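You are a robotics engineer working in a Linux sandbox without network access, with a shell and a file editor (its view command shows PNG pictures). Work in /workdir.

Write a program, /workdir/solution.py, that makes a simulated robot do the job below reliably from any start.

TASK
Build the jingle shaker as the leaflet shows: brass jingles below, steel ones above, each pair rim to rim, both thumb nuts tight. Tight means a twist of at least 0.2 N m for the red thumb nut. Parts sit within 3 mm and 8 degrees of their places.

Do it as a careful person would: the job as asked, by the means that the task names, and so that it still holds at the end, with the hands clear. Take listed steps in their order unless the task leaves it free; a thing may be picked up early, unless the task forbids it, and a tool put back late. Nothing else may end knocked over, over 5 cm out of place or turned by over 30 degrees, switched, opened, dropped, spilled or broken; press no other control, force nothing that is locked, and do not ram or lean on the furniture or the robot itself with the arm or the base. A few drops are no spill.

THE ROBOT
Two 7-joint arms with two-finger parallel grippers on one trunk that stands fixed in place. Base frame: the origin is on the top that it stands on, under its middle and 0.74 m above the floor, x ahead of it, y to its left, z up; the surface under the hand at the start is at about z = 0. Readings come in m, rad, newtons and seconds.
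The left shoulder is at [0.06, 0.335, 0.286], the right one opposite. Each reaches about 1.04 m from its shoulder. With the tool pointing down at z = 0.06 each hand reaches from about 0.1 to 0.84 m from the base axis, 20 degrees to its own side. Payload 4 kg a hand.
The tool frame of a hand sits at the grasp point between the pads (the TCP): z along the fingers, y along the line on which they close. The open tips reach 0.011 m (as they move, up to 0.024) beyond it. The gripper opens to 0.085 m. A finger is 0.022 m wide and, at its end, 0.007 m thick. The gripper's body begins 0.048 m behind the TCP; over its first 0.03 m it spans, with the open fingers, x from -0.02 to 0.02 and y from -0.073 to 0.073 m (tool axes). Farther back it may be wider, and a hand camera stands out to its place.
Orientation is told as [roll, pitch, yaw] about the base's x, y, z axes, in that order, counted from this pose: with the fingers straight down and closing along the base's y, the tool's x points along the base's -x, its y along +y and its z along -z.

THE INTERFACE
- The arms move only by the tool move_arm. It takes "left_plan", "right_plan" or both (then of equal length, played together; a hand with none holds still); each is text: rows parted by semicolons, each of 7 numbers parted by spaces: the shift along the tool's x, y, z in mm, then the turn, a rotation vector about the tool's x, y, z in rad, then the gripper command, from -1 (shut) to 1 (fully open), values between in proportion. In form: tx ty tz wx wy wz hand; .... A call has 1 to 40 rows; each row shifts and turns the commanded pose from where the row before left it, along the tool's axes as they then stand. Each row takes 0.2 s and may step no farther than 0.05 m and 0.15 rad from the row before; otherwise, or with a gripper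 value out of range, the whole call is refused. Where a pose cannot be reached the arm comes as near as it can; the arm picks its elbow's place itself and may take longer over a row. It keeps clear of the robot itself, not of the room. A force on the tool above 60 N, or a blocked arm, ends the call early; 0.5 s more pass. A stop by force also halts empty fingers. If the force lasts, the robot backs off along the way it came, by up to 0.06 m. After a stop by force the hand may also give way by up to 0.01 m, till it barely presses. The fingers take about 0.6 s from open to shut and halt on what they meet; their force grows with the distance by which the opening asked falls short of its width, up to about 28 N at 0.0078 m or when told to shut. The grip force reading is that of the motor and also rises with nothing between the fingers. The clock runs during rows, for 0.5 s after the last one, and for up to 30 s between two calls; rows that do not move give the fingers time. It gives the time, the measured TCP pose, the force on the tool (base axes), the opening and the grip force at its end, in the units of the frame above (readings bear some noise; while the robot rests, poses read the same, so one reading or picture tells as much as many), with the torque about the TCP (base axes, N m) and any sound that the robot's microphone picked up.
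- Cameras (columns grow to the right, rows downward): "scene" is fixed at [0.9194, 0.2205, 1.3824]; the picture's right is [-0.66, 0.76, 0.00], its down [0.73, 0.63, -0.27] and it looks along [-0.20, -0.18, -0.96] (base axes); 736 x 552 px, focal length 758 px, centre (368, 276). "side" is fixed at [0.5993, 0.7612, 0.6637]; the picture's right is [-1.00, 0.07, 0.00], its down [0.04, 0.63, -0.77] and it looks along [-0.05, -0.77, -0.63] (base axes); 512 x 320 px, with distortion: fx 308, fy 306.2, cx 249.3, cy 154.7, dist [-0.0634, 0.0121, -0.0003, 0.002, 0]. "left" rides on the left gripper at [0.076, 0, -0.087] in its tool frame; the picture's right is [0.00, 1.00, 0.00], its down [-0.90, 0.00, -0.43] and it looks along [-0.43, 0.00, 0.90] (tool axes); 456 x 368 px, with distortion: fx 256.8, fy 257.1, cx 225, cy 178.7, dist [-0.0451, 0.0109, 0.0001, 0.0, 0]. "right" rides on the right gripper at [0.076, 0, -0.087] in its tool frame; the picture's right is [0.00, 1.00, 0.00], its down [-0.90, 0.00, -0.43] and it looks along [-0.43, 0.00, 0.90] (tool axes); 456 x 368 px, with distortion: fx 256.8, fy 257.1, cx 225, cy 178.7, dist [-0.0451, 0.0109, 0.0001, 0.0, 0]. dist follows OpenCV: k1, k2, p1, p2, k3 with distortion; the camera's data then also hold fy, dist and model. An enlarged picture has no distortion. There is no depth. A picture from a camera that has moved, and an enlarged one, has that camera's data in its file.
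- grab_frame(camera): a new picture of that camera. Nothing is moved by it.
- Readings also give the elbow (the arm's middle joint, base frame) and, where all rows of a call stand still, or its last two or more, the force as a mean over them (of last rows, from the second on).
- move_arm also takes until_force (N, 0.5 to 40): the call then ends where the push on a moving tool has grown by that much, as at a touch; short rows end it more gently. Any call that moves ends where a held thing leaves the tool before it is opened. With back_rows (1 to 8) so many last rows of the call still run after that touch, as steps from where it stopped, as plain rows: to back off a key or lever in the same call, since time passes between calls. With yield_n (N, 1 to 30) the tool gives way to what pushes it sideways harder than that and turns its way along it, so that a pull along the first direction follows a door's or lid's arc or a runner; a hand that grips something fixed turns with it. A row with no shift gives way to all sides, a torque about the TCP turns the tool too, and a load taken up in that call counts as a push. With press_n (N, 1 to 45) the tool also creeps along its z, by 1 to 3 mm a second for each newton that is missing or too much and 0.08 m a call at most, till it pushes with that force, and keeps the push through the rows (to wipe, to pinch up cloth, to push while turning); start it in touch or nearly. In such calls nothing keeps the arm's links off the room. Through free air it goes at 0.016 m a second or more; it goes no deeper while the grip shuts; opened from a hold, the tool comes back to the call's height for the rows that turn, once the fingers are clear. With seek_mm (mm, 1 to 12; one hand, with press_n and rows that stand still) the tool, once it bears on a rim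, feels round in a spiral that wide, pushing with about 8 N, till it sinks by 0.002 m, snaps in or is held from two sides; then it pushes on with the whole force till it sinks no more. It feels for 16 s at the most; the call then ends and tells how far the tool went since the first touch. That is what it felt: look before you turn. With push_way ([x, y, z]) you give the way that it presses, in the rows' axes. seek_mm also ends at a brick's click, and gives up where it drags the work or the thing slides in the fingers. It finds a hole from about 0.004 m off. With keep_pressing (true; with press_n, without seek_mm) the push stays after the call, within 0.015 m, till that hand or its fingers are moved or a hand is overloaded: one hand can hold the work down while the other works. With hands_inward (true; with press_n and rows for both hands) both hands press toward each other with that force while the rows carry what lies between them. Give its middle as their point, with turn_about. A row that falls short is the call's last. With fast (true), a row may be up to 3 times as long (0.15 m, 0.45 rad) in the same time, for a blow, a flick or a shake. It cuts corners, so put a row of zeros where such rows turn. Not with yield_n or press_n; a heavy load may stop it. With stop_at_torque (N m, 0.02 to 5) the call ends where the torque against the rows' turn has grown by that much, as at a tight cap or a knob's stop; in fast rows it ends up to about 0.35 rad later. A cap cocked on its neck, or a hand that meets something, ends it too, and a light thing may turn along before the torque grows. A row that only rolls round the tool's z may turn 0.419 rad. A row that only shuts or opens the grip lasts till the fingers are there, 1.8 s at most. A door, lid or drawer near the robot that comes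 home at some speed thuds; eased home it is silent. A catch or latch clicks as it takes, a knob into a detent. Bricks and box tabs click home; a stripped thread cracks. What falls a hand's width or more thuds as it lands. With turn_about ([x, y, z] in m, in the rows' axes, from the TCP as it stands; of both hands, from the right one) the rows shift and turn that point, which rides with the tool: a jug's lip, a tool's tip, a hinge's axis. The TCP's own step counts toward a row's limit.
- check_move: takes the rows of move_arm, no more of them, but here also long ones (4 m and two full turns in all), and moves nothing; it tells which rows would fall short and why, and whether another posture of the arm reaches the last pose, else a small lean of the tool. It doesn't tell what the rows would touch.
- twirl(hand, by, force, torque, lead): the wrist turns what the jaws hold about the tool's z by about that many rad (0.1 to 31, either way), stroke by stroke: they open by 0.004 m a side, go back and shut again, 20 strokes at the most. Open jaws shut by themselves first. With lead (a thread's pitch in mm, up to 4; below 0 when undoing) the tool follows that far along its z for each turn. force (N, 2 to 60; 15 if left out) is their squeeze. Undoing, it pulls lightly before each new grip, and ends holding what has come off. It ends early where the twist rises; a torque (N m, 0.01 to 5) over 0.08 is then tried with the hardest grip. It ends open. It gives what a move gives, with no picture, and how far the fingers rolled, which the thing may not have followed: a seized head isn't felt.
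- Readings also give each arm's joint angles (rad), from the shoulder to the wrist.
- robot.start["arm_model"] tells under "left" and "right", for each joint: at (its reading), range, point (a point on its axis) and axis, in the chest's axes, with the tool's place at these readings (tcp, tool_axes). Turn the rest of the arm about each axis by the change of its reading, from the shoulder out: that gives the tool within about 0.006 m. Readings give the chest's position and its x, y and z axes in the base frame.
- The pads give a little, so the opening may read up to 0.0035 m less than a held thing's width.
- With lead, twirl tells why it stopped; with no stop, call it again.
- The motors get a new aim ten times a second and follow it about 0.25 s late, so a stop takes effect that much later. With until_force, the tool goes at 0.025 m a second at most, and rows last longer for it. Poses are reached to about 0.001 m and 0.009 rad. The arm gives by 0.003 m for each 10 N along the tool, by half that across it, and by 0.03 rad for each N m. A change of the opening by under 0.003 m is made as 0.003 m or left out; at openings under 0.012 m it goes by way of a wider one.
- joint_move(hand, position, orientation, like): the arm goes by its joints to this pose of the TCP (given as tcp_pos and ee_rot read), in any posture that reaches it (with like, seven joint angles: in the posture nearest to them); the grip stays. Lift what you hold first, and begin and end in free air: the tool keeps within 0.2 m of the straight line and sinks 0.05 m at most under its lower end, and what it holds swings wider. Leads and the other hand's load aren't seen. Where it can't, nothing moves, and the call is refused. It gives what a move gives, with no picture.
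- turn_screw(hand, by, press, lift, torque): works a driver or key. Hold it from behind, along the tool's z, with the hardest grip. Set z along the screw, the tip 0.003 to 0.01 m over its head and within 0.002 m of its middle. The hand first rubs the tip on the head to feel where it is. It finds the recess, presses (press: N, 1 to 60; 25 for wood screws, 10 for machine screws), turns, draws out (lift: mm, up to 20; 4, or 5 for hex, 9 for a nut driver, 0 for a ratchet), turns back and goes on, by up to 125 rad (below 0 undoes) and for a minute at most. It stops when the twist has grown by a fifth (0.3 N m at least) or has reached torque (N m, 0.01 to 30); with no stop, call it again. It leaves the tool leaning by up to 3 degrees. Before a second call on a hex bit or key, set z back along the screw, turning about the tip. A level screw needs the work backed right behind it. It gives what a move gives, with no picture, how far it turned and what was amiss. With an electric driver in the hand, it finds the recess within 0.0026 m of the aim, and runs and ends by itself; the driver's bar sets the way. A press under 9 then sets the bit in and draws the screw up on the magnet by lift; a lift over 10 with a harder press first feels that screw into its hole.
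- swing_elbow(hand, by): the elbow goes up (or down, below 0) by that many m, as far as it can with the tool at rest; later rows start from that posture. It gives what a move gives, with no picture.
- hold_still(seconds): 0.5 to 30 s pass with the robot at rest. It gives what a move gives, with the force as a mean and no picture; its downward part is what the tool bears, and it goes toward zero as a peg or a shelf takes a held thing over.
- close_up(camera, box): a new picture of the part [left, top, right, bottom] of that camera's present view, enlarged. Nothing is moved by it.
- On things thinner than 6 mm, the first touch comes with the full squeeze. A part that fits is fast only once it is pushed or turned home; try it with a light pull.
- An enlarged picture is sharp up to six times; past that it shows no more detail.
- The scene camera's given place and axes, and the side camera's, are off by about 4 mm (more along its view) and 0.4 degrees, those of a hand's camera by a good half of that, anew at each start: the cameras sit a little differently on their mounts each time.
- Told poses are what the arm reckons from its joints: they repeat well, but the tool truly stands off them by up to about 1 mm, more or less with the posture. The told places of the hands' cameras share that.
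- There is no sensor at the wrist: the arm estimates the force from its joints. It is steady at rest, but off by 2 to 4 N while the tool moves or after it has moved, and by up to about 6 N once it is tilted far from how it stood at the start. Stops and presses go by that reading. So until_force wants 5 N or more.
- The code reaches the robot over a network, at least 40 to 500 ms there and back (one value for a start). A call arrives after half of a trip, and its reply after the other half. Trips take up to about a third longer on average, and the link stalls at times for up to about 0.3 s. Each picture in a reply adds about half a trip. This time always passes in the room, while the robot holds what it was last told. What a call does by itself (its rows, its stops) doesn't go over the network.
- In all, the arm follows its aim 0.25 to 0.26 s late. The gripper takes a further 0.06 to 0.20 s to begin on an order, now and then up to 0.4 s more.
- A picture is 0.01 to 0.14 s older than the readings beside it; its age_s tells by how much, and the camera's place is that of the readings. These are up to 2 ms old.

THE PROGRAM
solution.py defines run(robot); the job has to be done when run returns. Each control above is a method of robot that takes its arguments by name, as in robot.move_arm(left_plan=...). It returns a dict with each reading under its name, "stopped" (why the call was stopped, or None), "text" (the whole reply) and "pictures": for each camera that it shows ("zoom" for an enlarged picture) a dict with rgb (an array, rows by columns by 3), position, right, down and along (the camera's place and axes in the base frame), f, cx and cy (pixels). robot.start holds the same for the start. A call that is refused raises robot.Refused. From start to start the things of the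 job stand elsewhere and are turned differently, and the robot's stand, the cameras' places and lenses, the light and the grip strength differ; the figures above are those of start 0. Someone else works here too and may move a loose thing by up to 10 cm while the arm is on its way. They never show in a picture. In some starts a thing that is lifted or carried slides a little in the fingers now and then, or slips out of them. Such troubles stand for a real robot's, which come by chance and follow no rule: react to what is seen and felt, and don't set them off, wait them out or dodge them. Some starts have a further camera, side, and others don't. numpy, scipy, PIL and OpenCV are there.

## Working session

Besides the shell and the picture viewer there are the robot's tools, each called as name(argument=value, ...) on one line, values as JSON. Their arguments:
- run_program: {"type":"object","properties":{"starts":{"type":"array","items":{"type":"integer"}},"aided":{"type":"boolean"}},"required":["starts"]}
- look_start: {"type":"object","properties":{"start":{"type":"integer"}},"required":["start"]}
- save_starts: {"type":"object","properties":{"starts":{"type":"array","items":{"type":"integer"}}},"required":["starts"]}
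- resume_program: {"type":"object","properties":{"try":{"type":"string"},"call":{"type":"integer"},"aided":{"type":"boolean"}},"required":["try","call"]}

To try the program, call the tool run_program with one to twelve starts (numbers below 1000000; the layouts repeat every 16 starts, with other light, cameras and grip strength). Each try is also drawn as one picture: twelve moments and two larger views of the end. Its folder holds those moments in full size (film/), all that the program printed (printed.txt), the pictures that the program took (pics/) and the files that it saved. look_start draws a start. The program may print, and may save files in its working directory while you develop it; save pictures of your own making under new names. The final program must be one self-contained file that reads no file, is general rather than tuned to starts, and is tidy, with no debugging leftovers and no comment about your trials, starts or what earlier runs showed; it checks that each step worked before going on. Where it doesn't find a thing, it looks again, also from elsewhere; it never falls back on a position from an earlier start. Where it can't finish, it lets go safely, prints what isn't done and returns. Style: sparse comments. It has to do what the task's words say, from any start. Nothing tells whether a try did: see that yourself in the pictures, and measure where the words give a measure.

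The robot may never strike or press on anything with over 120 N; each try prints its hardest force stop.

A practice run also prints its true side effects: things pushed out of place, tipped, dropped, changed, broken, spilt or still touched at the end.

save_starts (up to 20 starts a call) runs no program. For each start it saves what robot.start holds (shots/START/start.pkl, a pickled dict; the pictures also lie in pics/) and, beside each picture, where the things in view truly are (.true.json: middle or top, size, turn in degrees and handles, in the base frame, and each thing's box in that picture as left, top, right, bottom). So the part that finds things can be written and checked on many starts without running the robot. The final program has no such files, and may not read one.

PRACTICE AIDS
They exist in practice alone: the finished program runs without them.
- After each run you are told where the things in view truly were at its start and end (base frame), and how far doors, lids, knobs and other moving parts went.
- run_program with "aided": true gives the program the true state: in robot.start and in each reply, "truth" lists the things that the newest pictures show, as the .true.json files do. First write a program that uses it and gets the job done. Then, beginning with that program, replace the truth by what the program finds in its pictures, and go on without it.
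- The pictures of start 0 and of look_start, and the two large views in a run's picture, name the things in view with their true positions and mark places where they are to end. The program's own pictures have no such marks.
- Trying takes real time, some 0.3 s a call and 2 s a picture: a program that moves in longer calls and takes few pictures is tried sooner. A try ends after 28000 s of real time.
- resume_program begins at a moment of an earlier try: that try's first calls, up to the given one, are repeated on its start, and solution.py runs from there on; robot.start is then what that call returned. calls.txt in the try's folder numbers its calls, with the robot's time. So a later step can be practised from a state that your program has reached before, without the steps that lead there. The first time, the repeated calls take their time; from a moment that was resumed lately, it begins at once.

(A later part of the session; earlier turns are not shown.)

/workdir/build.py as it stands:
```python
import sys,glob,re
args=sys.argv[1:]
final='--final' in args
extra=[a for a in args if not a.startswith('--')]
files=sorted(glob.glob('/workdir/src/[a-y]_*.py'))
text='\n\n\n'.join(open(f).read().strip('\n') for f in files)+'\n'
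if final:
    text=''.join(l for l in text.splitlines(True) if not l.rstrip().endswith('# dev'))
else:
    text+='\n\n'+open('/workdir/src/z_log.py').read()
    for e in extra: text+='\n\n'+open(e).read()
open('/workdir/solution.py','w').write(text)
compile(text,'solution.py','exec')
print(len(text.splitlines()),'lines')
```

```bash
cd /workdir && cp -r src src_v5 && python build.py && wc -l src/*.py && cat src/i_job.py
```

```text
1824 lines
   81 src/a_base.py
  156 src/b_view.py
  217 src/c_shapes.py
  179 src/d_arm.py
  100 src/e_locate.py
  125 src/f_survey.py
  120 src/g_plan.py
  210 src/h_bench.py
  585 src/i_job.py
   33 src/z_log.py
 1806 total
class Job(Bench):
    def goal(self, seat):
        return seat.carried(self.frame.p, self.frame.R)

    def berth(self, arm, goal, hold, steady=0.1, but=None):
        """Cost and hand pose for letting go of a held part at a goal."""
        floor = 0.0 if goal.kind == "rail" else goal.p[2] - goal.shape.below
        obstacles = self.obstacles(arm, but, neighbour=False)
        return rank(arm, alike(goal), hold, grip_width(hold) + 0.008, obstacles, floor, steady=steady)

    def grasp(self, arm, part, hold, steady=0.1):
        obstacles = np.vstack([self.obstacles(arm, part, neighbour=False), part.ledges])
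        opening = grip_width(part) + part.shape.gap
        return rank(arm, alike(part), hold, opening, obstacles, floor_under(part), True, steady, self.shunned)

    def way(self, part, goal, pitches=(0.0, 0.17, -0.17, 0.33, -0.33, 0.5)):
        """The cheapest way to take a part to a goal: its cost, the arm and the hold."""
        ways = []
        offsets = {"rail": (0.0, 0.03, -0.03, 0.06, -0.06), "dome": (0.0, 0.006, -0.006)}.get(part.kind, (0.0,))
        for arm, pitch, offset in itertools.product(self.arms, PINCH if lies_flat(part) else pitches, offsets):
            cost = 4 * min(pitch ** 2, 0.5) + 6 * (offset / part.shape.half[0]) ** 2
            if all(cost < known[0] for known in ways):
                hold = holding(part, pitch, offset)
                for step, p, R in (self.grasp(arm, part, hold), self.berth(arm, goal, hold, but=part)):
                    cost += step + self.clash(arm, p, R)
                ways.append((cost, arm, hold))
        return min(ways, key=lambda way: way[0])

    def free_spots(self, part):
        """Poses for a part on the bare table, near the middle and apart from each other."""
        room = ndimage.distance_transform_edt(self.bare) * CELL
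        for ball in self.obstacles(self.arms[0], part, neighbour=False):
            near = np.abs(GRID[:, 0, 0] - ball[0]) < 0.2
            room[near] = np.minimum(room[near], np.linalg.norm(GRID[near] - ball[:2], axis=-1) - ball[3])
        merit = np.minimum(room, part.shape.half[0] + 0.05) - 0.1 * np.linalg.norm(GRID - [0.52, 0.0], axis=-1)
        spots = []
        for _ in range(5):
            cell = np.unravel_index(merit.argmax(), merit.shape)
            spots.append(part.placed(np.r_[GRID[cell], part.shape.below], self.frame.R))
            merit[np.linalg.norm(GRID - GRID[cell], axis=-1) < 0.07] = -1
        return spots

    def next_carry(self, part, goal):
        """The arm and hold for a part's next carry, and a spot on the table if it can't go straight to its goal."""
        cost, arm, hold = self.way(part, goal)
        LOG.say("way", cost, arm.name, hold.p, hold.tilt)  # dev
        if cost < 10:
            return arm, hold, None
        spots, steep = self.free_spots(part), (1.0, 1.15, -0.55, -0.7)
        if part.kind in ("spacer", "nut") and part.tilt > 1.2 and not part.laid:
            lying = [(spot.placed(spot.p * FLAT + part.shape.half[0] * UP + part.shape.below / 2 * across(heading(a)),
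                                  turn(-np.pi / 2 * heading(a))), spot)
                     for spot in spots for a in np.arange(6 if part.kind == "spacer" else 12) * np.pi / 6]
            relays = [(self.way(*pair, steep)[0], self.way(part, pair[0], (1.57,)), pair[0]) for pair in lying]
        else:
            pitches = (0.0, 0.33, -0.33, 0.6) + (steep if part.tilt > 0.6 else ())
            relays = [(self.way(spot, goal)[0], self.way(part, spot, pitches), spot) for spot in spots]
        onward, way, spot = min(relays, key=lambda relay: relay[0] + relay[1][0])
        LOG.say("relay", way[0], onward, way[1].name, way[2].p, way[2].tilt, spot.p, spot.R[:, 2])  # dev
        if min(cost, way[0]) > 2 * HOPELESS:
            raise Setback("the %s cannot be reached" % part.kind)
        return (arm, hold, None) if cost < way[0] + onward + 5 else (*way[1:], spot)

    def inspect(self, rough):
        """Looks closely at a thing from the survey and puts what is found in its place."""
        distance, span = (0.3, 0.03) if rough.kind == "rail" else (0.21, 0.014)
        costs = [vantage(arm, rough.middle, distance, self.obstacles(arm, neighbour=False))[0]
                 + 10 * size(rough.p - arm.shoulder) for arm in self.arms]
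        self.loose.remove(rough)
        self.duds.append(rough)
        if min(costs) > HOPELESS:
            return None
        arm = self.arms[int(np.argmin(costs))]
        self.look(arm, rough.middle, distance)
        view = arm.photo(rough.middle, rough.shape.half[0] + span + 0.005)
        part = locate(view, rough, span)
        LOG.fit("inspect", part, view, rough)  # dev
        part.colour, part.checked, part.laid = paint_of(view, part), True, rough.laid
        seated = any(size(self.goal(seat).middle - part.middle) < 0.008 for seat in self.stack)
        if part.score < 0.55 or seated:
            return None
        self.loose = [old for old in self.loose if old.colour != part.colour or size(old.middle - part.middle) > 0.012]
        self.loose.append(part)
        self.duds.pop()
        part.ledges = ledges(view, part)
        return part

    def stray(self):
        """The part that was lost, if it has fallen on the frame."""
        top = max([BAR_TOP] + [part.p[2] for part in self.stack if part.kind == "rail"])
        for s in (0.028, -0.028, 0.084, -0.084) + (PINS if self.lost.kind == "nut" else ()):
            rough = self.goal(self.lost.placed(s * X + (top + self.lost.shape.below) * UP, EYE3, 0.0))
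            if size((rough.p - self.lost.p) * FLAT) < 0.15 and rough.kind != "rail":
                rough.perch = top
                self.loose.append(rough)
                part = self.inspect(rough)
                if part:
                    return part
        self.lost = None
        return None

    def fumbles(self, part):
        return sum(size((p - part.middle) * FLAT) < 0.025 for p, _ in self.shunned)

    def fetch(self, seat):
        """A loose part for a seat: a jingle that lies the wrong way up only if there is no other."""
        def doubt(part):
            misses = sum(size((dud.middle - part.middle) * FLAT) < 0.012 for dud in self.duds)
            return (1.0 if part.checked and part.kind != seat.kind else 0.1 * misses) + max(0.62 - part.score, 0)

        stray = self.lost and self.stray()
        if stray:
            return stray
        for effort, limit in enumerate((0.0, 0.15, 1.5)):
            if effort:
                self.survey(effort == 2)
            rough = [part for part in self.loose if part.colour == seat.colour and doubt(part) <= limit]
            rough.sort(key=lambda part: 10 * doubt(part) + size(part.p - self.frame.p) - 0.2 * part.checked + self.fumbles(part))
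            for each in rough[:8]:
                part = self.inspect(each) if each in self.loose else None
                if part and (part.kind, part.colour) == (seat.kind, seat.colour):
                    return part
            upside_down = [part for part in self.loose if part.colour == seat.colour and part.checked]
            if len(upside_down) >= (1 if effort == 2 else self.lacking(seat.colour)):
                return max(upside_down, key=lambda part: part.p[2] - 0.05 * part.tilt - 0.01 * self.fumbles(part))
        raise Setback("no %s %s is to be found" % (seat.colour, seat.kind))

    def pick(self, arm, part, hold):
        """Takes a part up; a grasp that fails is shunned in later tries."""
        pose = self.grasp(arm, part, hold)[1:]
        try:
            part = self.hover(arm, part, *pose)
            self.take(arm, part, hold)
        except Setback:
            self.shunned.append(pose)
            raise
        if part.kind in ("cup", "dome") and part.hull()[:, 2].min() > 0.016 and not part.perch:
            peg = part.p * FLAT + line(TRAY_TOP * UP, 0.023 * UP, 2)[0]
            self.rests = np.vstack([self.rests, balls(peg, 0.006)])

    def hover(self, arm, part, p, R):
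        """Brings the open hand over a part and gives the part's pose as seen from there."""
        self.make_room(arm, p, R)
        arm.opening = grip_width(part) + part.shape.gap
        self.travel(arm, p + 0.04 * UP, R, part)
        arm.go(p + 0.04 * UP, R, rest=1)
        view = arm.photo(part.middle, part.shape.half[0] + 0.014)
        self.loose.remove(part)
        seen = find_again(view, part, 0.005)
        LOG.fit("before pick", seen, view, part)  # dev
        if seen.score < 0.5:
            raise Setback("the %s is not where it was" % part.kind)
        return seen.placed(R=turn(swing(seen.R[:, 2], UP)) @ seen.R) if seen.tilt < 0.04 else seen

    def take(self, arm, part, hold):
        _, p, R = self.grasp(arm, part, hold, steady=5.0)
        if lies_flat(part):
            p = self.pinch(arm, part, hold, p, R)
        else:
            arm.go(p + 0.03 * UP, R, 0.01)
            arm.go(p, R, 0.005, rest=1, touch=True, until_force=12)
            if arm.stopped or arm.p[2] > p[2] + 0.0025:
                raise Setback("the fingers met something beside the %s" % part.kind)
            arm.jaws(0.0)
        if abs(arm.width - grip_width(part)) > 0.0035:
            raise Setback("the fingers did not close on the %s" % part.kind)
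        arm.held = hold.placed(hold.p + (part.within(p, R).middle - hold.middle) * [1, 0, 1])
        arm.go(arm.aim_p + 0.02 * UP, step=0.006)

    def pinch(self, arm, part, hold, p, R):
        """Catches a dome that lies flat with the pads' lower corners, pressed down and closed lightly."""
        p = np.r_[p[:2], hand_pose(part.placed(np.r_[part.p[:2], floor_under(part) + 0.0006], R @ hold.R), hold)[0][2]]
        arm.go(p + 0.015 * UP, R, 0.01)
        arm.jaws(0.0475)
        arm.settle(p + 0.004 * UP, R)
        arm.go(p - 0.003 * UP, R, 0.002, rest=1, touch=True)
        arm.go(np.r_[p[:2], arm.p[2] - 0.001], R, 0.002, rest=1, touch=True)
        arm.jaws(0.0415)
        arm.go(p + 0.008 * UP, R, 0.002, rest=1, touch=True)
        if arm.squeeze < 1.5:
            raise Setback("the fingers slid over the dome")
        return p

    def drag(self, rail, goal):
        """Draws a hemmed-in rail sideways, with the fingertips on its top."""
        self.loose.remove(rail)
        shift = min((k * 0.045 * unit(rail.R[:, 1] * FLAT) for k in (-1, 1)),
                    key=lambda shift: self.way(rail.placed(rail.p + shift), goal)[0])
        holds = [rail.placed(tip_reach(0.05) * UP, tool(np.pi / 2, pitch).T) for pitch in (0.0, 0.25, -0.25)]
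        (_, p, R), arm = min(((rank(arm, alike(rail), hold, 0.05, self.obstacles(arm, neighbour=False), 0.0), arm)
                              for arm in self.arms for hold in holds), key=lambda option: option[0][0])
        LOG.say("NOTE drag", _, arm.name, shift)  # dev
        self.make_room(arm, p, R)
        arm.opening = 0.05
        self.travel(arm, p + 0.015 * UP, R)
        arm.go(p - 0.004 * UP, R, 0.002, rest=1, touch=True, until_force=12)
        arm.go(arm.p - 0.0025 * UP, R, 0.002, touch=True)
        arm.go(arm.aim_p + shift, R, 0.005, touch=True)
        self.rise(arm)
        self.loose.append(rail.placed(rail.p + shift))

    def see_hold(self, arm, view=None):
        """Measures how a part sits in the hand; gives how far it has slid and swung."""
        guess = arm.held.carried(arm.p, arm.R)
        view = view or arm.photo(guess.middle, guess.shape.half[0] + 0.012)
        part = find_held(view, guess, arm.R)
        LOG.fit("hold", part, view, guess)  # dev
        if part.score < 0.4:
            raise Setback("the %s does not show in the hand" % part.kind)
        arm.held = part.within(arm.p, arm.R)
        return size(part.p - guess.p), size(part.R[:, 2] - guess.R[:, 2])

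    def put_down(self, arm, goal=None):
        """Sets what the arm holds on the bare table."""
        goal = goal or min(self.free_spots(arm.held), key=lambda spot: self.berth(arm, spot, arm.held)[0])
        _, p, R = self.berth(arm, goal, arm.held)
        self.make_room(arm, p, R)
        self.travel(arm, p + 0.03 * UP, R)
        arm.go(p + 0.03 * UP, R, rest=1)
        with contextlib.suppress(Setback):
            self.see_hold(arm)
        _, p, R = self.berth(arm, goal, arm.held, steady=5.0)
        arm.go(p + 0.01 * UP, R, 0.01)
        arm.go(p + 0.0003 * UP, R, 0.003, rest=1, touch=True, until_force=10)
        part = arm.held.carried(arm.p, arm.R).placed(score=1.0)
        part.laid, part.perch = True, 0.0
        self.let_go(arm)
        self.loose.append(part)

    def meeting(self, giver, hold):
        """Poses in which the two hands face each other, fingers crosswise, with the held part between them."""
        options, away = [], giver.held.R[:, 2] * np.sign(giver.held.R[2, 2])
        for x, angle, sign in itertools.product((0.5, 0.56), np.arange(24) * np.pi / 12, (-1, 1)):
            R = turn(angle * Y) @ turn(swing(away, -giver.side * Y))
            p, wide = [x, 0.0, 0.32] - R @ giver.held.p, sign * unit(R[:, 1] * [1, 0, 1])
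            S = np.column_stack([wide, np.cross(giver.side * Y, wide), giver.side * Y])
            poses = (p, R), (other_way_up(giver.held.carried(p, R)).p - S @ hold.p, S)
            options.append((sum(arm.strain(q, T) + crowding(q[None], T[None], hand_boxes(0.06), balls(self.leaflet, 0.04))[0]
                                for arm, (q, T) in zip((giver, self.other(giver)), poses)), poses))
        LOG.say("NOTE meeting", min(o[0] for o in options))  # dev
        return min(options, key=lambda option: option[0])[1]

    def turn_over(self, part):
        """Picks a part up and passes it to the other hand, which takes it from its underside; gives that arm."""
        pitches = PINCH if lies_flat(part) else np.pi * (part.kind == "nut") + np.array([0.0, 0.3, -0.3])
        ways = [(arm, holding(part, pitch), np.sin(pitch) ** 2) for arm in self.arms for pitch in pitches]
        giver, hold, _ = min(ways, key=lambda way: self.grasp(way[0], part, way[1])[0] + way[2])
        self.pick(giver, part, hold)
        self.rise(giver)
        self.see_hold(giver)
        taker, hold = self.other(giver), holding(other_way_up(giver.held), 0.0)
        (p, R), (q, S) = self.meeting(giver, hold)
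        self.travel(giver, p - 0.08 * R[:, 2], R)
        taker.opening = grip_width(part) + 0.02
        self.travel(taker, q - 0.08 * S[:, 2], S)
        giver.settle(p, R)
        taker.go(q, S, 0.005, rest=1, until_force=15)
        taker.jaws(0.0)
        if abs(taker.width - grip_width(part)) < 0.0035:
            giver.held, taker.held = None, hold
        free = giver if taker.held else taker
        free.jaws(grip_width(part) + 0.02)
        for arm in (free, self.other(free)):
            arm.go(arm.aim_p - 0.08 * arm.aim_R[:, 2], step=0.02)
< truncated lines 278-296 >
...ESS:
                self.put_down(arm)
                raise Setback("the %s cannot be put on as it is held" % seat.kind)
            self.make_room(arm, p, R)
            back, side = unit(R[:, 0] * FLAT), unit(R[:, 1] * FLAT)
            p = np.r_[p[:2], SAFE + lowest(R, envelope(arm.width, arm.held))]
            offsets = [0.04 * back + k * 0.045 * side + 0.035 * UP for k in (-1, 1)] if seat.kind == "rail" else [-0.027 * back]
            p = min((p + offset for offset in offsets), key=lambda q: arm.strain(q, R) + size(q - arm.shoulder))
            self.travel(arm, p, R)
            arm.go(p, R, rest=1)
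            before, wide = self.frame, arm.photo()
            try:
                self.frame = self.sight_frame(wide.without(arm.load()))
            except Setback:
                self.survey()
                continue
            if size(self.frame.world(0.1 * X) - before.world(0.1 * X)) + size(self.frame.p - before.p) > 0.012:
                continue
            if seat.kind == "rail":
                self.see_hold(arm, wide)
                post = BOLTS[int(self.frame.R[:, 0] @ back > 0)]
            else:
                self.see_hold(arm)
                post = seat.p[0]
            close = arm.photo(self.frame.world(post * X + post_top(seat) * UP), 0.025)
            views = [view.without(arm.load(0.001)) for view in (wide, close)]
            self.frame = refine(views, self.frame, **ON_TABLE)
            LOG.fit("post", self.frame, views[1], before)  # dev
            if seat.kind == "rail":
                self.sight_other_bolt(arm, p - 0.14 * back, R, post)
            return
        raise Setback("the frame is not to be seen from the hand")

    def sight_other_bolt(self, arm, p, R, post):
        """Corrects the frame's heading about the bolt just measured, from a pose where the other one shows."""
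        self.travel(arm, p, R)
        arm.go(p, R, rest=1)
        view = arm.photo(self.frame.world(-post * X + BOLT_TOP * UP), 0.025).without(arm.load())
        seen, pivot = refine([view], match(view, self.frame, 0.01), **ON_TABLE), self.frame.world(post * X)
        span = np.sign(post) * (pivot - seen.world(-post * X))
        LOG.fit("bolt", seen, view, self.frame)  # dev
        LOG.say("NOTE bolt", seen.score, size(span), np.degrees(wrap(bearing(span) - bearing(self.frame.R[:, 0]))))  # dev
        if seen.score > 0.45 and abs(size(span) - 2 * abs(post)) < 0.002:
            self.frame = self.frame.placed(pivot - post * unit(span), turn(UP * bearing(span)))

    def thread(self, arm, seat, nudge):
        """Lowers the held part over the tip of its post; tells whether it went on."""
        _, p, R = self.berth(arm, self.goal(seat), arm.held, steady=5.0)
        mouth = p[2] + (R @ arm.held.p)[2] + (0.0042 if seat.kind == "dome" else -seat.shape.below)
        level = np.r_[p[:2], p[2] + post_top(seat) - mouth] + nudge
        depth = {"nut": 0.004, "rail": 0.006}.get(seat.kind, 0.008)
        arm.go(np.r_[level[:2], arm.aim_p[2]], R, 0.02)
        arm.settle(level + 0.003 * UP, R, 0.01)
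        arm.go(level - depth * UP, R, 0.002, rest=1, touch=True, until_force=14)
        if seat.kind == "rail" and not arm.stopped:
            # A closing spiral centres the bolts in the holes, so the rail passes the ledge where their threads end.
            spiral = [(level - depth * UP + 0.00007 * k * heading(k * np.pi / 4), R) for k in range(31, 0, -1)]
            depth = 0.019
            arm.play(spiral + arm.path(spiral[-1], (level - depth * UP, R), 0.002), touch=True, until_force=14)
        blocked = arm.stopped or arm.p[2] > level[2] - depth + 0.0017
        shift, swung = self.see_hold(arm)
        if blocked or shift > 0.002 or swung > (0.03 if seat.kind == "rail" else 0.1):
            LOG.say("NOT ON", blocked, shift, swung)  # dev
            if seat.kind == "nut" and self.has_caught(arm, seat):
                return True
            self.rise(arm)
            return False
        if seat.kind != "nut":
            height = max(p[2] + 0.0005, post_top(seat) + 0.0015 - 0.048)
            arm.go(np.r_[level[:2], height], R, 0.005, rest=1, touch=True, until_force=14)
            if arm.p[2] > height + 0.004:
                LOG.say("STUCK", arm.p[2] - height)  # dev
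                self.rise(arm)
                return False
        return True

    def has_caught(self, arm, seat):
        """Whether the frame follows a light pull on the held nut, as it does once the thread has taken."""
        low, rail = arm.p, self.goal(SEATS[-3])
        arm.go(low + 0.008 * UP, step=0.004, rest=1, touch=True)
        view = arm.photo().without(arm.load())
        raised = rail.placed(rail.p + 0.004 * UP, rail.R @ turn(-0.025 * np.sign(seat.p[0]) * Y))
        down, up = (refine([view], guess, **ON_TABLE).score for guess in (rail, raised))
        LOG.say("NOTE caught", view.n, down, up)  # dev
        if up > down:
            arm.go(low, step=0.002, rest=1, touch=True)
        return up > down

    def is_seated(self, arm, seat, looks=(None, 0.9)):
        """Whether a seat is filled, judged from where the hand stands and then from elsewhere."""
        for roll in looks:
            if roll is not None:
                self.look(arm, self.goal(seat).middle, 0.28 if seat.kind == "rail" else 0.2, roll)
                self.frame = self.sight_frame(arm.photo())
            goal = self.goal(seat)
            view = arm.photo(goal.middle, seat.shape.half[0] + 0.012)
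            part = find_again(view, goal, 0.003)
            LOG.fit("seat", part, view, goal)  # dev
            if seat.kind == "dome":
                cup = find_again(view, Body("cup", goal.p - 0.0006 * UP), 0.003)
                LOG.fit("  rival", cup, None, goal)  # dev
                part = best([part, cup])
            level = part.tilt < 0.14 and abs(part.R[2, 0]) * part.shape.half[0] < 0.003
            near = size(part.p - goal.p) < (0.007 if seat.kind == "dome" else 0.004)
            if part.kind == seat.kind and part.score > 0.45 and near and level:
                return True
        return False

    def mount(self, seat):
        """Brings one part to its seat."""
        if self.unsure and self.is_seated(self.unsure, seat, (0.0, 0.9)):
            return
        self.unsure = None
        for _ in range(4):
            part = self.fetch(seat)
            if part.kind != seat.kind or part.tilt > 2.1:
                arm = self.turn_over(part)
                break
            if part.kind == "rail" and part.p[2] < 0.022 and self.way(part, self.goal(seat))[0] > 15:
                self.drag(part, self.goal(seat))
                continue
            arm, hold, spot = self.next_carry(part, self.goal(seat))
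            self.pick(arm, part, hold)
            if spot is None:
                break
            self.put_down(arm, spot)
        else:
            raise Setback("the %s is out of reach" % seat.kind)
        for attempt in range(6):
            self.sight(arm, seat)
            self.unsure = arm
            if self.thread(arm, seat, 0.0008 * heading(1.7 * attempt) * (attempt > 1)):
                self.let_go(arm)
                if self.is_seated(arm, seat):
                    return
                raise Setback("the %s is not in its place" % seat.kind)
        raise Setback("the %s does not go on" % seat.kind)

    def stances(self, seat, handholds):
        """The arm that best turns a nut and its pose, and where and how the other hand steadies the frame."""
        nut, options = self.goal(seat), []
        sweep_of_camera = balls(line(nut.p + 0.15 * UP, nut.p + 0.23 * UP, 3)[0], 0.125)
        for arm in self.arms:
            helper = self.other(arm)
            cost, p, R = rank(arm, alike(nut), holding(nut, 0.0), 0.04, self.obstacles(arm, neighbour=False), 0.0)
            obstacles = np.vstack([self.obstacles(helper, neighbour=False), sweep_of_camera, arm.spheres(p, R)])
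            for (order, handhold), pitch in itertools.product(enumerate(handholds), (0.0, 0.2, -0.2, 0.4, -0.4)):
                body = self.goal(handhold)
                more, q, S = rank(helper, alike(body), holding(body, pitch), grip_width(body) + body.shape.gap, obstacles, 0.0)
                near = over(-gap_between(arm.spheres(p, R), helper.spheres(q, S)), -0.08, 0.04)
                options.append((cost + more + near + pitch ** 2 + 8 * order, arm, (p, R), handhold, (q, S)))
        LOG.say("stances", sorted((round(float(o[0]), 1), o[1].name, o[3].kind) for o in options)[:3])  # dev
        return min(options, key=lambda option: option[0])[1:]

    def reach_round(self, arm, seat, p, R):
        """Brings the open fingers round a nut on its bolt, or round the handle; gives the hand's place."""
        goal = self.goal(seat)
        arm.opening = grip_width(seat) + seat.shape.gap
        self.travel(arm, p + 0.03 * UP, R)
        arm.go(p + 0.03 * UP, R, rest=1)
        if seat.kind == "nut":
            p = p + self.see_nut(arm, seat).p - goal.p
        arm.go(p + 0.018 * UP, R, 0.01)
        arm.go(p, R, 0.004, rest=1, touch=True, until_force=12)
        if arm.stopped or arm.p[2] > p[2] + 0.003:
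            raise Setback("the fingers met something at the %s" % seat.kind)
        return p

    def see_nut(self, arm, seat):
        goal = self.goal(seat)
        view = arm.photo(goal.middle, 0.032)
        nut = best(find_again(view, goal.placed(np.r_[goal.p[:2], z]), 0.012) for z in (0.105, 0.1085, 0.112))
        LOG.fit("nut", nut, view, goal)  # dev
        if nut.score < 0.45:
            raise Setback("the nut is not where it was")
        seat.p[2] = nut.p[2]
        return nut

    def stroke(self, arm, p, R, ends, step, torque):
        """Rolls the open hand to one angle, grips the nut and turns it to another; gives the arm's clearance at both."""
        arm.opening = grip_width(SEATS[-1]) + 0.009
        back = ends[0] - rotvec(R.T @ arm.aim_R)[2]
        arm.play(arm.rolled(back) + [(p, R @ turn(UP * ends[0]))], touch=True)
        clear = arm.clearance()
        arm.opening = 0.0
        arm.play(arm.rolled(ends[1] - ends[0], step), touch=True, stop_at_torque=torque)
        if arm.width < grip_width(SEATS[-1]) - 0.004:
            raise Setback("the fingers lost the nut")
        return clear, arm.clearance()

    def run_down(self, arm, p, R, travel):
        """Turns a nut home and on, till it resists hard or the fingers slip; strokes grow while the elbow stays clear."""
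        ends, turned = np.array([-0.4, 0.4]), 0.0
        while turned * LEAD < travel + 0.0006:
            clear = self.stroke(arm, p - min(turned * LEAD, travel) * UP, R, ends, 0.41, 2.2 * TIGHT)
            if arm.stopped:
                break
            turned += ends[1] - ends[0]
            ends = np.clip(ends + [-0.4, 0.4] * (np.array(clear) > 0.04), -1.2, 1.2)

    def withstands(self, arm, p, R):
        """Whether a nut stops a slow stroke with more than the twist that counts as tight."""
        for end in (0.3, 0.4, 0.35):
            self.stroke(arm, p, R, (-end, end), 0.08, 1.2 * TIGHT)
            if "torque" in (arm.stopped or ""):
                return True
        return False

    def tighten(self, seat, handholds):
        arm = self.stances(seat, handholds)[0]
        self.look(arm, self.frame.world(0.05 * UP), 0.26)
        self.frame = self.sight_frame(arm.photo(self.frame.world(0.05 * UP), 0.15))
        arm, (p, R), handhold, helper_pose = self.stances(seat, handholds)
        helper, offset, proofs = self.other(arm), p - self.goal(seat).p, 0
        handholds.sort(key=lambda each: each is handhold)
        self.park(arm)
        self.reach_round(helper, handhold, *helper_pose)
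        helper.jaws(0.0)
        for _ in range(6):
            p = self.reach_round(arm, seat, self.goal(seat).p + offset, R)
            travel = max(seat.p[2] - NUT_HOME, 0.0)
            self.run_down(arm, p, R, travel)
            proofs = proofs + 1 if self.withstands(arm, p - travel * UP, R) else 0
            LOG.say("NOTE proofs", proofs, travel)  # dev
            self.let_go(arm)
            if proofs == 2:
                break
        nut = self.see_nut(arm, seat)
        self.park(arm)
        self.let_go(helper)
        if not proofs or nut.p[2] > NUT_HOME + 0.002:
            raise Setback("the nut is not tight")

    def free_hands(self):
        """Lets go of the frame, and sets down what is still held."""
        for arm in self.arms:
            arm.read(self.robot.hold_still(seconds=0.5))
            if arm.held and arm.width < grip_width(arm.held) - 0.005:
                self.lost, arm.held = arm.held.carried(arm.p, arm.R), None
            if not arm.held and arm.squeeze > 0.8:
                arm.jaws(min(max(arm.opening, arm.width + 0.008), 0.085))
            with contextlib.suppress(Setback):
                self.rise(arm)
        for arm in self.arms:
            if arm.held:
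                self.put_down(arm)

    def persist(self, step, *args, tries=7):
        for attempt in range(tries):
            try:
                if attempt:
                    self.free_hands()
                    self.survey()
                return step(*args)
            except (Setback, self.robot.Refused) as trouble:
                last = trouble
                print("Setback:", trouble)
        raise Setback(last)

    def prepare(self):
        self.wake()
        self.survey()
        for arm in self.arms[::-1]:
            self.calibrate(arm)
        self.align_scene()

    def build(self):
        self.persist(self.prepare)
        for seat in SEATS[len(self.stack):]:
            LOG.state(self)  # dev
            LOG.say("=== SEAT", len(self.stack), seat.colour, seat.kind, seat.p, "t", LOG.t)  # dev
            self.lost, self.unsure, self.duds, self.shunned = None, None, [], []
            self.persist(self.mount, seat)
            self.stack.append(seat.placed(seat.p.copy()))
        far, near = self.stack[-2:]
        for nut, handholds in ((near, [far]), (far, [HANDLE, near])):
            LOG.say("=== TIGHTEN t", LOG.t); LOG.state(self)  # dev
            with contextlib.suppress(Setback):
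                self.persist(self.tighten, nut, handholds, tries=4)
                self.tight += 1

    def leave(self):
        self.free_hands()
        self.park_both()


def post_top(seat):
    return PIN_TOP if seat.kind in ("cup", "dome") else BOLT_TOP


def run(robot):
    job = Job(robot)
    with contextlib.suppress(Setback):
        job.build()
    for _ in range(3):
        with contextlib.suppress(Setback, robot.Refused):
            job.leave()
            break
    missing = ["%s %s" % (seat.colour, seat.kind) for seat in SEATS[len(job.stack):]]
    if missing or job.tight < 2:
        print("Not done. Parts not put on: %s. Nuts not tight: %d." % (", ".join(missing) or "none", 2 - job.tight))
    else:
        print("The shaker is built and both nuts are tight.")
```

```bash
cd /workdir && sed -n 276,298p src/i_job.py && cat src/d_arm.py src/g_plan.py
```

```text
        if arm.aim_p[2] < height - 0.002:
            arm.go(np.r_[arm.aim_p[:2], height], step=0.014, rest=1)

    def sight(self, arm, seat):
        """From just beside the post, measures both the frame and the part in the hand."""
        for _ in range(3):
            cost, p, R = self.berth(arm, self.goal(seat), arm.held, steady=1.0)
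            if cost > HOPELESS:
                self.put_down(arm)
                raise Setback("the %s cannot be put on as it is held" % seat.kind)
            self.make_room(arm, p, R)
            back, side = unit(R[:, 0] * FLAT), unit(R[:, 1] * FLAT)
            p = np.r_[p[:2], SAFE + lowest(R, envelope(arm.width, arm.held))]
            offsets = [0.04 * back + k * 0.045 * side + 0.035 * UP for k in (-1, 1)] if seat.kind == "rail" else [-0.027 * back]
            p = min((p + offset for offset in offsets), key=lambda q: arm.strain(q, R) + size(q - arm.shoulder))
            self.travel(arm, p, R)
            arm.go(p, R, rest=1)
            before, wide = self.frame, arm.photo()
            try:
                self.frame = self.sight_frame(wide.without(arm.load()))
            except Setback:
                self.survey()
                continue
class Arm:
    UPPER, FORE, WRIST = 0.4208, 0.3143, 0.3095

    def __init__(self, robot, name):
        self.robot, self.name = robot, name
        self.side = 1.0 if name == "left" else -1.0
        self.shoulder = np.array([0.06, 0.335 * self.side, 0.286])
        self.mount, self.lens, self.held, self.hazards = np.zeros(6), None, None, np.zeros((0, 3))
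        self.read(robot.start)
        self.opening = self.width
        self.rebase()

    def read(self, reply):
        self.p = np.array(reply[self.name + "_tcp_pos"], float)
        self.R = Rotation.from_euler("xyz", reply[self.name + "_ee_rot"]).as_matrix() @ DOWN
        self.force = np.array(reply[self.name + "_contact_force"], float)
        self.torque = np.array(reply[self.name + "_wrist_torque"], float)
        self.joints = np.array(reply[self.name + "_joint angles"], float)
        self.elbow = np.array(reply[self.name + "_elbow"], float)
        self.width = float(reply[self.name + "_width"])
        self.squeeze = float(reply[self.name + "_grip_force"])
        self.stopped = reply.get("stopped")

    def rebase(self):
        """The robot's commanded pose is never told, so it is tracked here from the last known one."""
        self.aim_p, self.aim_R, self.samples = self.p.copy(), self.R.copy(), 1

    def posture(self, p, R):
        """For poses with the elbow upright: the wrist's distance, the elbow, and the last three joints' turn."""
        reach = p - self.WRIST * R[..., 2] - self.shoulder
        d = np.linalg.norm(reach, axis=-1, keepdims=True)
        hinge = unit(np.cross(UP, reach))
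        along = (self.UPPER ** 2 - self.FORE ** 2 + d * d) / (2 * d)
        elbow = (along * reach + np.sqrt(np.maximum(self.UPPER ** 2 - along ** 2, 0)) * np.cross(reach, hinge)) / d
        forearm = unit(reach - elbow)
        axis = np.cross(forearm, R[..., 2])
        twist = np.arctan2(dot(forearm, np.cross(hinge, axis)), dot(hinge, axis))
        bend = np.arccos(np.clip(dot(forearm, R[..., 2]), -1, 1))
        roll = np.arctan2(dot(R[..., 2], np.cross(axis, R[..., 1])), -dot(axis, R[..., 1]))
        return d[..., 0], self.shoulder + elbow, twist, bend, roll

    def roll(self, p, R):
        return float(self.posture(p, R)[4])

    def strain(self, p, R):
        """How awkward poses are for the arm, and how near they bring its links to a hazard."""
        d, elbow, twist, bend, roll = self.posture(p, R)
        t = np.linspace(0, 1, 12).reshape(-1, *[1] * elbow.ndim)
        links = np.concatenate([elbow + t * (end - elbow) for end in (self.shoulder, p - self.WRIST * R[..., 2])])
        gap = cdist(links.reshape(-1, 3), self.hazards).min(1, initial=1.0).reshape(links.shape[:-1]).min(0) - 0.048
        lean = dot(elbow - self.shoulder, unit((p - self.WRIST * R[..., 2] - self.shoulder) * FLAT)) / self.UPPER
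        return (over(-gap, -0.04, 0.01) + over(-gap, -0.015, 0.001) + over(d, 0.67, 0.03) + over(d, 0.715, 0.003)
                + over(-d, -0.36, 0.06) + over(-d, -0.27, 0.005) + over(-lean, -0.16, 0.07)
                + over(np.abs(roll), 1.2, 0.6) + over(np.abs(roll), 2.1, 0.1) + over(np.abs(twist), 1.3, 0.25)
                + over(bend, 1.85, 0.05) + over(-bend, -0.4, 0.1))

    def spheres(self, p=None, R=None):
        """Spheres round the arm as it stands, or as it would stand at a pose."""
        p, R, elbow = (self.p, self.R, self.elbow) if p is None else (p, R, self.posture(p, R)[1])
        joints = [self.shoulder * FLAT, self.shoulder, elbow, p - self.WRIST * R[:, 2], p - 0.03 * R[:, 2]]
        links = np.vstack([line(a, b, 10)[0] for a, b in zip(joints, joints[1:])])
        camera = p + np.array([[0.08, 0, -0.105], [0.05, 0, -0.165]]) @ R.T
        return np.vstack([balls(links, 0.055), balls(camera, 0.045)])

    def clearance(self):
        """The gap from the arm's links, as they stand, to the hazards and to the unknown room at the robot's side."""
        gap = cdist(self.spheres()[10:30, :3], self.hazards).min(initial=1.0) - 0.048
        return min(gap, 0.48 - self.side * self.elbow[1])

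    def outline(self):
        """Clouds of points whose hulls cover the arm, for the picture of another camera."""
        cube = lattice(-np.ones(3), np.ones(3))
        return self.fingers(0.008, None) + [ball[:3] + 0.9 * ball[3] * cube for ball in self.spheres()[:36]]

    def fingers(self, margin=0.0004, boxes=9):
        return [self.p + lattice(lo - margin, hi + margin, (3, 3, 3)) @ self.R.T
                for lo, hi in hand_boxes(self.width)[:boxes]]

    def load(self, margin=0.002):
        return [self.held.carried(self.p, self.R).hull(margin)] if self.held else []

    def photo(self, point=None, radius=0.0):
        """A picture from the hand, enlarged to a radius round a point if one is given."""
        if point is None or self.lens is None:
            reply = self.robot.grab_frame(camera=self.name)
            view = View(reply["pictures"][self.name], self.mount)
            self.lens = view, self.p.copy(), self.R.copy()
        if point is not None:
            lens, p, R = self.lens
            lens.remount(self.mount)
            there, full = p + R @ ((point - self.p) @ self.R), np.array([lens.w, lens.h])
            half = full / 2 * np.clip(2 * radius * lens.scale(there) / lens.h, 1 / 6, 1)
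            middle = np.clip(lens.px(there), half, full - half)
            box = [int(round(v)) for v in np.r_[middle - half, middle + half]]
            view = View(self.robot.close_up(camera=self.name, box=box)["pictures"]["zoom"], self.mount)
        LOG.view(self, view)  # dev
        return view.without(self.fingers())

    def path(self, start, end, step, angle=0.14):
        """Poses from start to end, rolling the way that keeps the last joint off its ends."""
        (p0, R0), (p1, R1) = start, end
        (yaw0, lean0), (yaw1, lean1) = yaw_and_lean(R0), yaw_and_lean(R1)
        roll0, joint = self.roll(p0, R0), -self.side * self.joints[6]
        if size(p0 - self.aim_p) < 1e-9 and abs(roll0) > 2.0:
            roll0 = joint + wrap(roll0 - joint)
        sweep = wrap(yaw1 - yaw0)
        if size(p1 - p0) > 0.02 or abs(sweep) > 0.3:
            sweep += 2 * np.pi * round((self.roll(p1, R1) - roll0 - sweep) / (2 * np.pi))
        n = int(max(1, np.ceil(size(p1 - p0) / step), np.ceil((abs(sweep) + size(lean1 - lean0)) / angle)))
        return [(p0 + t * (p1 - p0), turn(lean0 + t * (lean1 - lean0)) @ tool(yaw0 + t * sweep))
                for t in np.arange(1, n + 1) / n]

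    def rolled(self, by, step=0.41):
        """Poses that wait for the fingers and then roll the hand about its own axis."""
        return [(self.aim_p, self.aim_R @ turn(UP * a)) for a in np.linspace(0, by, int(abs(by) / step) + 2)]

    def rows(self, poses):
        p0, R0, out = self.aim_p, self.aim_R, []
        grip = np.clip(self.opening / 0.0425 - 1, -1, 1)
        for p, R in poses:
            out.append("%.3f %.3f %.3f %.6f %.6f %.6f %.4f" % (*(1000 * R0.T @ (p - p0)), *rotvec(R0.T @ R), grip))
            p0, R0 = p, R
        return {self.name + "_plan": ";".join(out)}

    def play(self, poses, touch=False, **options):
        """Runs the poses as rows; without `touch`, anything that stops the arm is a setback."""
        for k in range(0, len(poses), 40):
            reply, before = self.robot.move_arm(**self.rows(poses[k:k + 40]), **options), self.aim_p
            self.read(reply)
            self.aim_p, self.aim_R = poses[k:k + 40][-1]
            miss, twist = self.p - self.aim_p, rotvec(self.R @ self.aim_R.T)
            astray = size(miss) > (0.015 if touch else 0.006) or size(twist) > 0.05
            LOG.move(self, reply, miss, twist)  # dev
            if self.stopped or astray or "commanded pose" in reply["text"] or "out of reach" in reply["text"]:
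                self.rebase()
                if touch and self.stopped and "left the tool" not in self.stopped:
                    return
                raise Setback(self.stopped or "the %s arm did not get where it was sent" % self.name)
            if self.held and self.width < grip_width(self.held) - 0.005:
                raise Setback("the %s slipped out" % self.held.kind)
            if not touch and size(self.aim_p - before) > 0.001:
                self.samples += 1
                self.aim_p = self.aim_p + max(0.25, 1 / self.samples) * miss
                self.aim_R = turn(max(0.15, 1 / self.samples) * twist) @ self.aim_R

    def go(self, p, R=None, step=0.04, rest=0, **options):
        end = np.array(p, float), self.aim_R if R is None else R
        self.play(self.path((self.aim_p, self.aim_R), end, step) + [end] * rest, **options)

    def glide(self, poses):
        """Goes a long way in stretches, keeping the elbow upright."""
        for stretch in np.array_split(np.arange(len(poses)), (len(poses) + 6) // 7):
            self.play([poses[k] for k in stretch])
            self.raise_elbow()

    def settle(self, p, R, step=0.02):
        for _ in range(3):
            self.go(p, R, step, rest=1)
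            if size((self.p - p) * [1, 1, 0.4]) < 0.0007:
                return

    def jaws(self, opening):
        self.opening = opening
        self.play([(self.aim_p, self.aim_R)] * 3, touch=True)

    def raise_elbow(self):
        """Brings an elbow that has drifted aside back upright, where the planning expects it."""
        if size(self.elbow - self.posture(self.p, self.R)[1]) > 0.07:
            with contextlib.suppress(self.robot.Refused):
                LOG.say("  elbow", size(self.elbow - self.posture(self.p, self.R)[1]), self.p)  # dev
                self.read(self.robot.swing_elbow(hand=self.name, by=0.2))
                LOG.say("  elbow", size(self.elbow - self.posture(self.p, self.R)[1]), self.p)  # dev

    def unwind(self):
        """Goes by the joints to a plain posture, high over the table."""
        with contextlib.suppress(self.robot.Refused):
            self.read(self.robot.joint_move(hand=self.name, position=[0.47, 0.32 * self.side, 0.41],
                                            orientation=[0.0, 0.0, 3.1], like=[0.0, 0.25, 0.0, 1.4, 0.0, 1.5, 0.0]))
            self.rebase()
SAFE = 0.117
HOPELESS = 40.0
PINCH = (0.3, 0.38)
CAMERA = np.array([0.075, 0.0, -0.087])


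def crowding(p, R, boxes, obstacles, margin=0.004):
    """A penalty for hand poses that come within a margin of obstacle spheres."""
    lo, hi = p.min(0) - 0.42, p.max(0) + 0.42
    obstacles = obstacles[((obstacles[:, :3] > lo) & (obstacles[:, :3] < hi)).all(1)].astype(np.float32)
    local = (obstacles[None, :, :3] - p[:, None].astype(np.float32)) @ R.astype(np.float32)
    gap = np.full(local.shape[:2], 1.0, np.float32)
    for lo, hi in boxes.astype(np.float32):
        out = np.abs(local - (lo + hi) / 2) - (hi - lo) / 2
        x, y, z = np.moveaxis(out, -1, 0)
        outside = np.sqrt(np.maximum(x, 0) ** 2 + np.maximum(y, 0) ** 2 + np.maximum(z, 0) ** 2)
        gap = np.minimum(gap, outside + np.minimum(np.maximum(np.maximum(x, y), z), 0))
    return 4 * over(obstacles[:, 3] - gap, -margin, margin).max(1, initial=0.0)


def gap_between(a, b):
    return float((np.linalg.norm(a[:, None, :3] - b[:, :3], axis=-1) - a[:, 3:] - b[:, 3]).min())


def lowest(R, boxes):
    """How far the lowest corner of the boxes lies under the TCP."""
    return -(np.vstack([lattice(lo, hi) for lo, hi in boxes]) @ R[..., 2, :].T).min(0)


def envelope(width, held=None):
    if held is None:
        return hand_boxes(width)
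    hull = held.hull()
    return np.vstack([hand_boxes(width), [[hull.min(0), hull.max(0)]]])


def grip_width(part):
    return 2 * part.shape.half[1]


def holding(part, pitch, offset=0.0):
    """The part in tool axes when it is gripped with the hand pitched against it."""
    R, pad = tool(0.0, pitch).T, min(part.shape.grip, 0.006)
    if lies_flat(part):
        return part.placed(np.array([-0.0105 * np.sign(pitch), 0.0, tip_reach(0.045) - 0.0006]), R)
    depth = part.shape.grip - pad + 0.004 * (abs(pitch) > (0.4 if part.kind == "spacer" else 2.0))
    return part.placed((tip_reach(grip_width(part)) - pad) * UP + R @ [offset, 0.0, depth], R)


def alike(part):
    """Poses in which a part would look and lie the same."""
    if part.kind in ("rail", "handle"):
        return [part, part.placed(R=part.R @ turn(np.pi * UP))]
    ends = [part]
    if part.kind == "spacer" and part.tilt > 1.0:
        ends.append(part.placed(part.world(-0.026 * UP), part.R @ turn(np.pi * X)))
    poses = []
    for end in ends:
        axis = end.R[:, 2]
        y = unit(np.cross(UP, axis)) if end.tilt > 0.1 else unit(np.cross(axis, end.R[:, 0]))
        R = np.column_stack([np.cross(y, axis), y, axis])
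        poses += [end.placed(R=R @ turn(UP * a)) for a in np.arange(24) * np.pi / 12]
    return poses


def other_way_up(part):
    """A cup is a dome seen from below."""
    if part.kind == "nut":
        return part
    return Body("cup" if part.kind == "dome" else "dome", part.world(-0.0006 * UP), part.R @ turn(np.pi * X), part.colour)


def hand_pose(part, hold):
    R = part.R @ hold.R.T
    return part.p - R @ hold.p, R


def floor_under(part):
    return max([0.0] + [z for z in (TRAY_TOP, part.perch) if z < part.hull()[:, 2].min() + 0.0035])


def lies_flat(part):
    """Whether this is a dome whose rim is so low that only the pads' corners can catch it."""
    return part.kind == "dome" and part.tilt < 0.08 and part.p[2] - floor_under(part) < 0.003


def likeness(p, R, q, S):
    """How nearly hand poses put the fingers where another pose does."""
    return np.exp(-dot(p - q, p - q) / 0.02 ** 2 - (1 - np.abs(R[..., 1] @ S[:, 1])) / 0.15 - (1 - R[..., 2] @ S[:, 2]) / 0.04)


def rank(arm, poses, hold, opening, obstacles, floor, taking=False, steady=0.1, shunned=()):
    """Cost and hand pose for the best of a part's poses; the hand is raised to keep its fingers off the floor."""
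    p, R = (np.array(each) for each in zip(*(hand_pose(pose, hold) for pose in poses)))
    boxes = hand_boxes(opening)
    lift = np.maximum(floor + 0.0015 + lowest(R, hand_boxes(grip_width(hold))[:8]) - p[:, 2], 0)
    p = p + lift[:, None] * UP
    above = p + UP * np.maximum(SAFE + lowest(R, envelope(opening, hold)) - p[:, 2], 0.02)[:, None]
    cost = (np.maximum(arm.strain(p, R), arm.strain(above, R))
            + crowding(p + (0.001 if taking else 0.004) * UP, R, boxes, obstacles)
            + taking * over(lift, 0, 0.003) + over(lowest(R, boxes[8:]) - p[:, 2], -0.02, 0.003)
            + over(np.abs(R[:, 2, 1]), 0.05, 0.3) + 0.1 * np.abs(arm.posture(p, R)[4])
            + 4 * sum(likeness(p, R, *pose) for pose in shunned))
    k = np.argmin(cost + steady * Rotation.from_matrix(R @ arm.aim_R.T).magnitude())
    return float(cost[k]), p[k], R[k]


def vantage(arm, target, distance, obstacles, roll=None):
    """A pose from which the hand's camera sees a target, a little aslant."""
    poses, cost = [], []
    for yaw, pitch, aside in itertools.product(np.arange(16) * np.pi / 8, (0.0, 0.15, 0.4, -0.2), (0.0, 0.3)):
        R = tool(yaw, pitch)
        p = target - R @ (CAMERA + distance * np.array([-np.sin(0.445 - aside), 0.0, np.cos(0.445 - aside)]))
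        poses.append((np.r_[p[:2], max(p[2], SAFE + 0.03)], R))
        cost.append(2 * abs(pitch) + aside + over(-abs(0.445 - aside - pitch), -0.25, 0.1))
    p, R = (np.array(each) for each in zip(*poses))
    rolls = arm.posture(p, R)[4]
    cost = np.array(cost) + arm.strain(p, R) + crowding(p, R, envelope(arm.opening, arm.held), obstacles, 0.02)
    cost += 0.3 * np.abs(rolls) if roll is None else 4 * (rolls - roll) ** 2
    return float(cost.min()), *poses[cost.argmin()]
```

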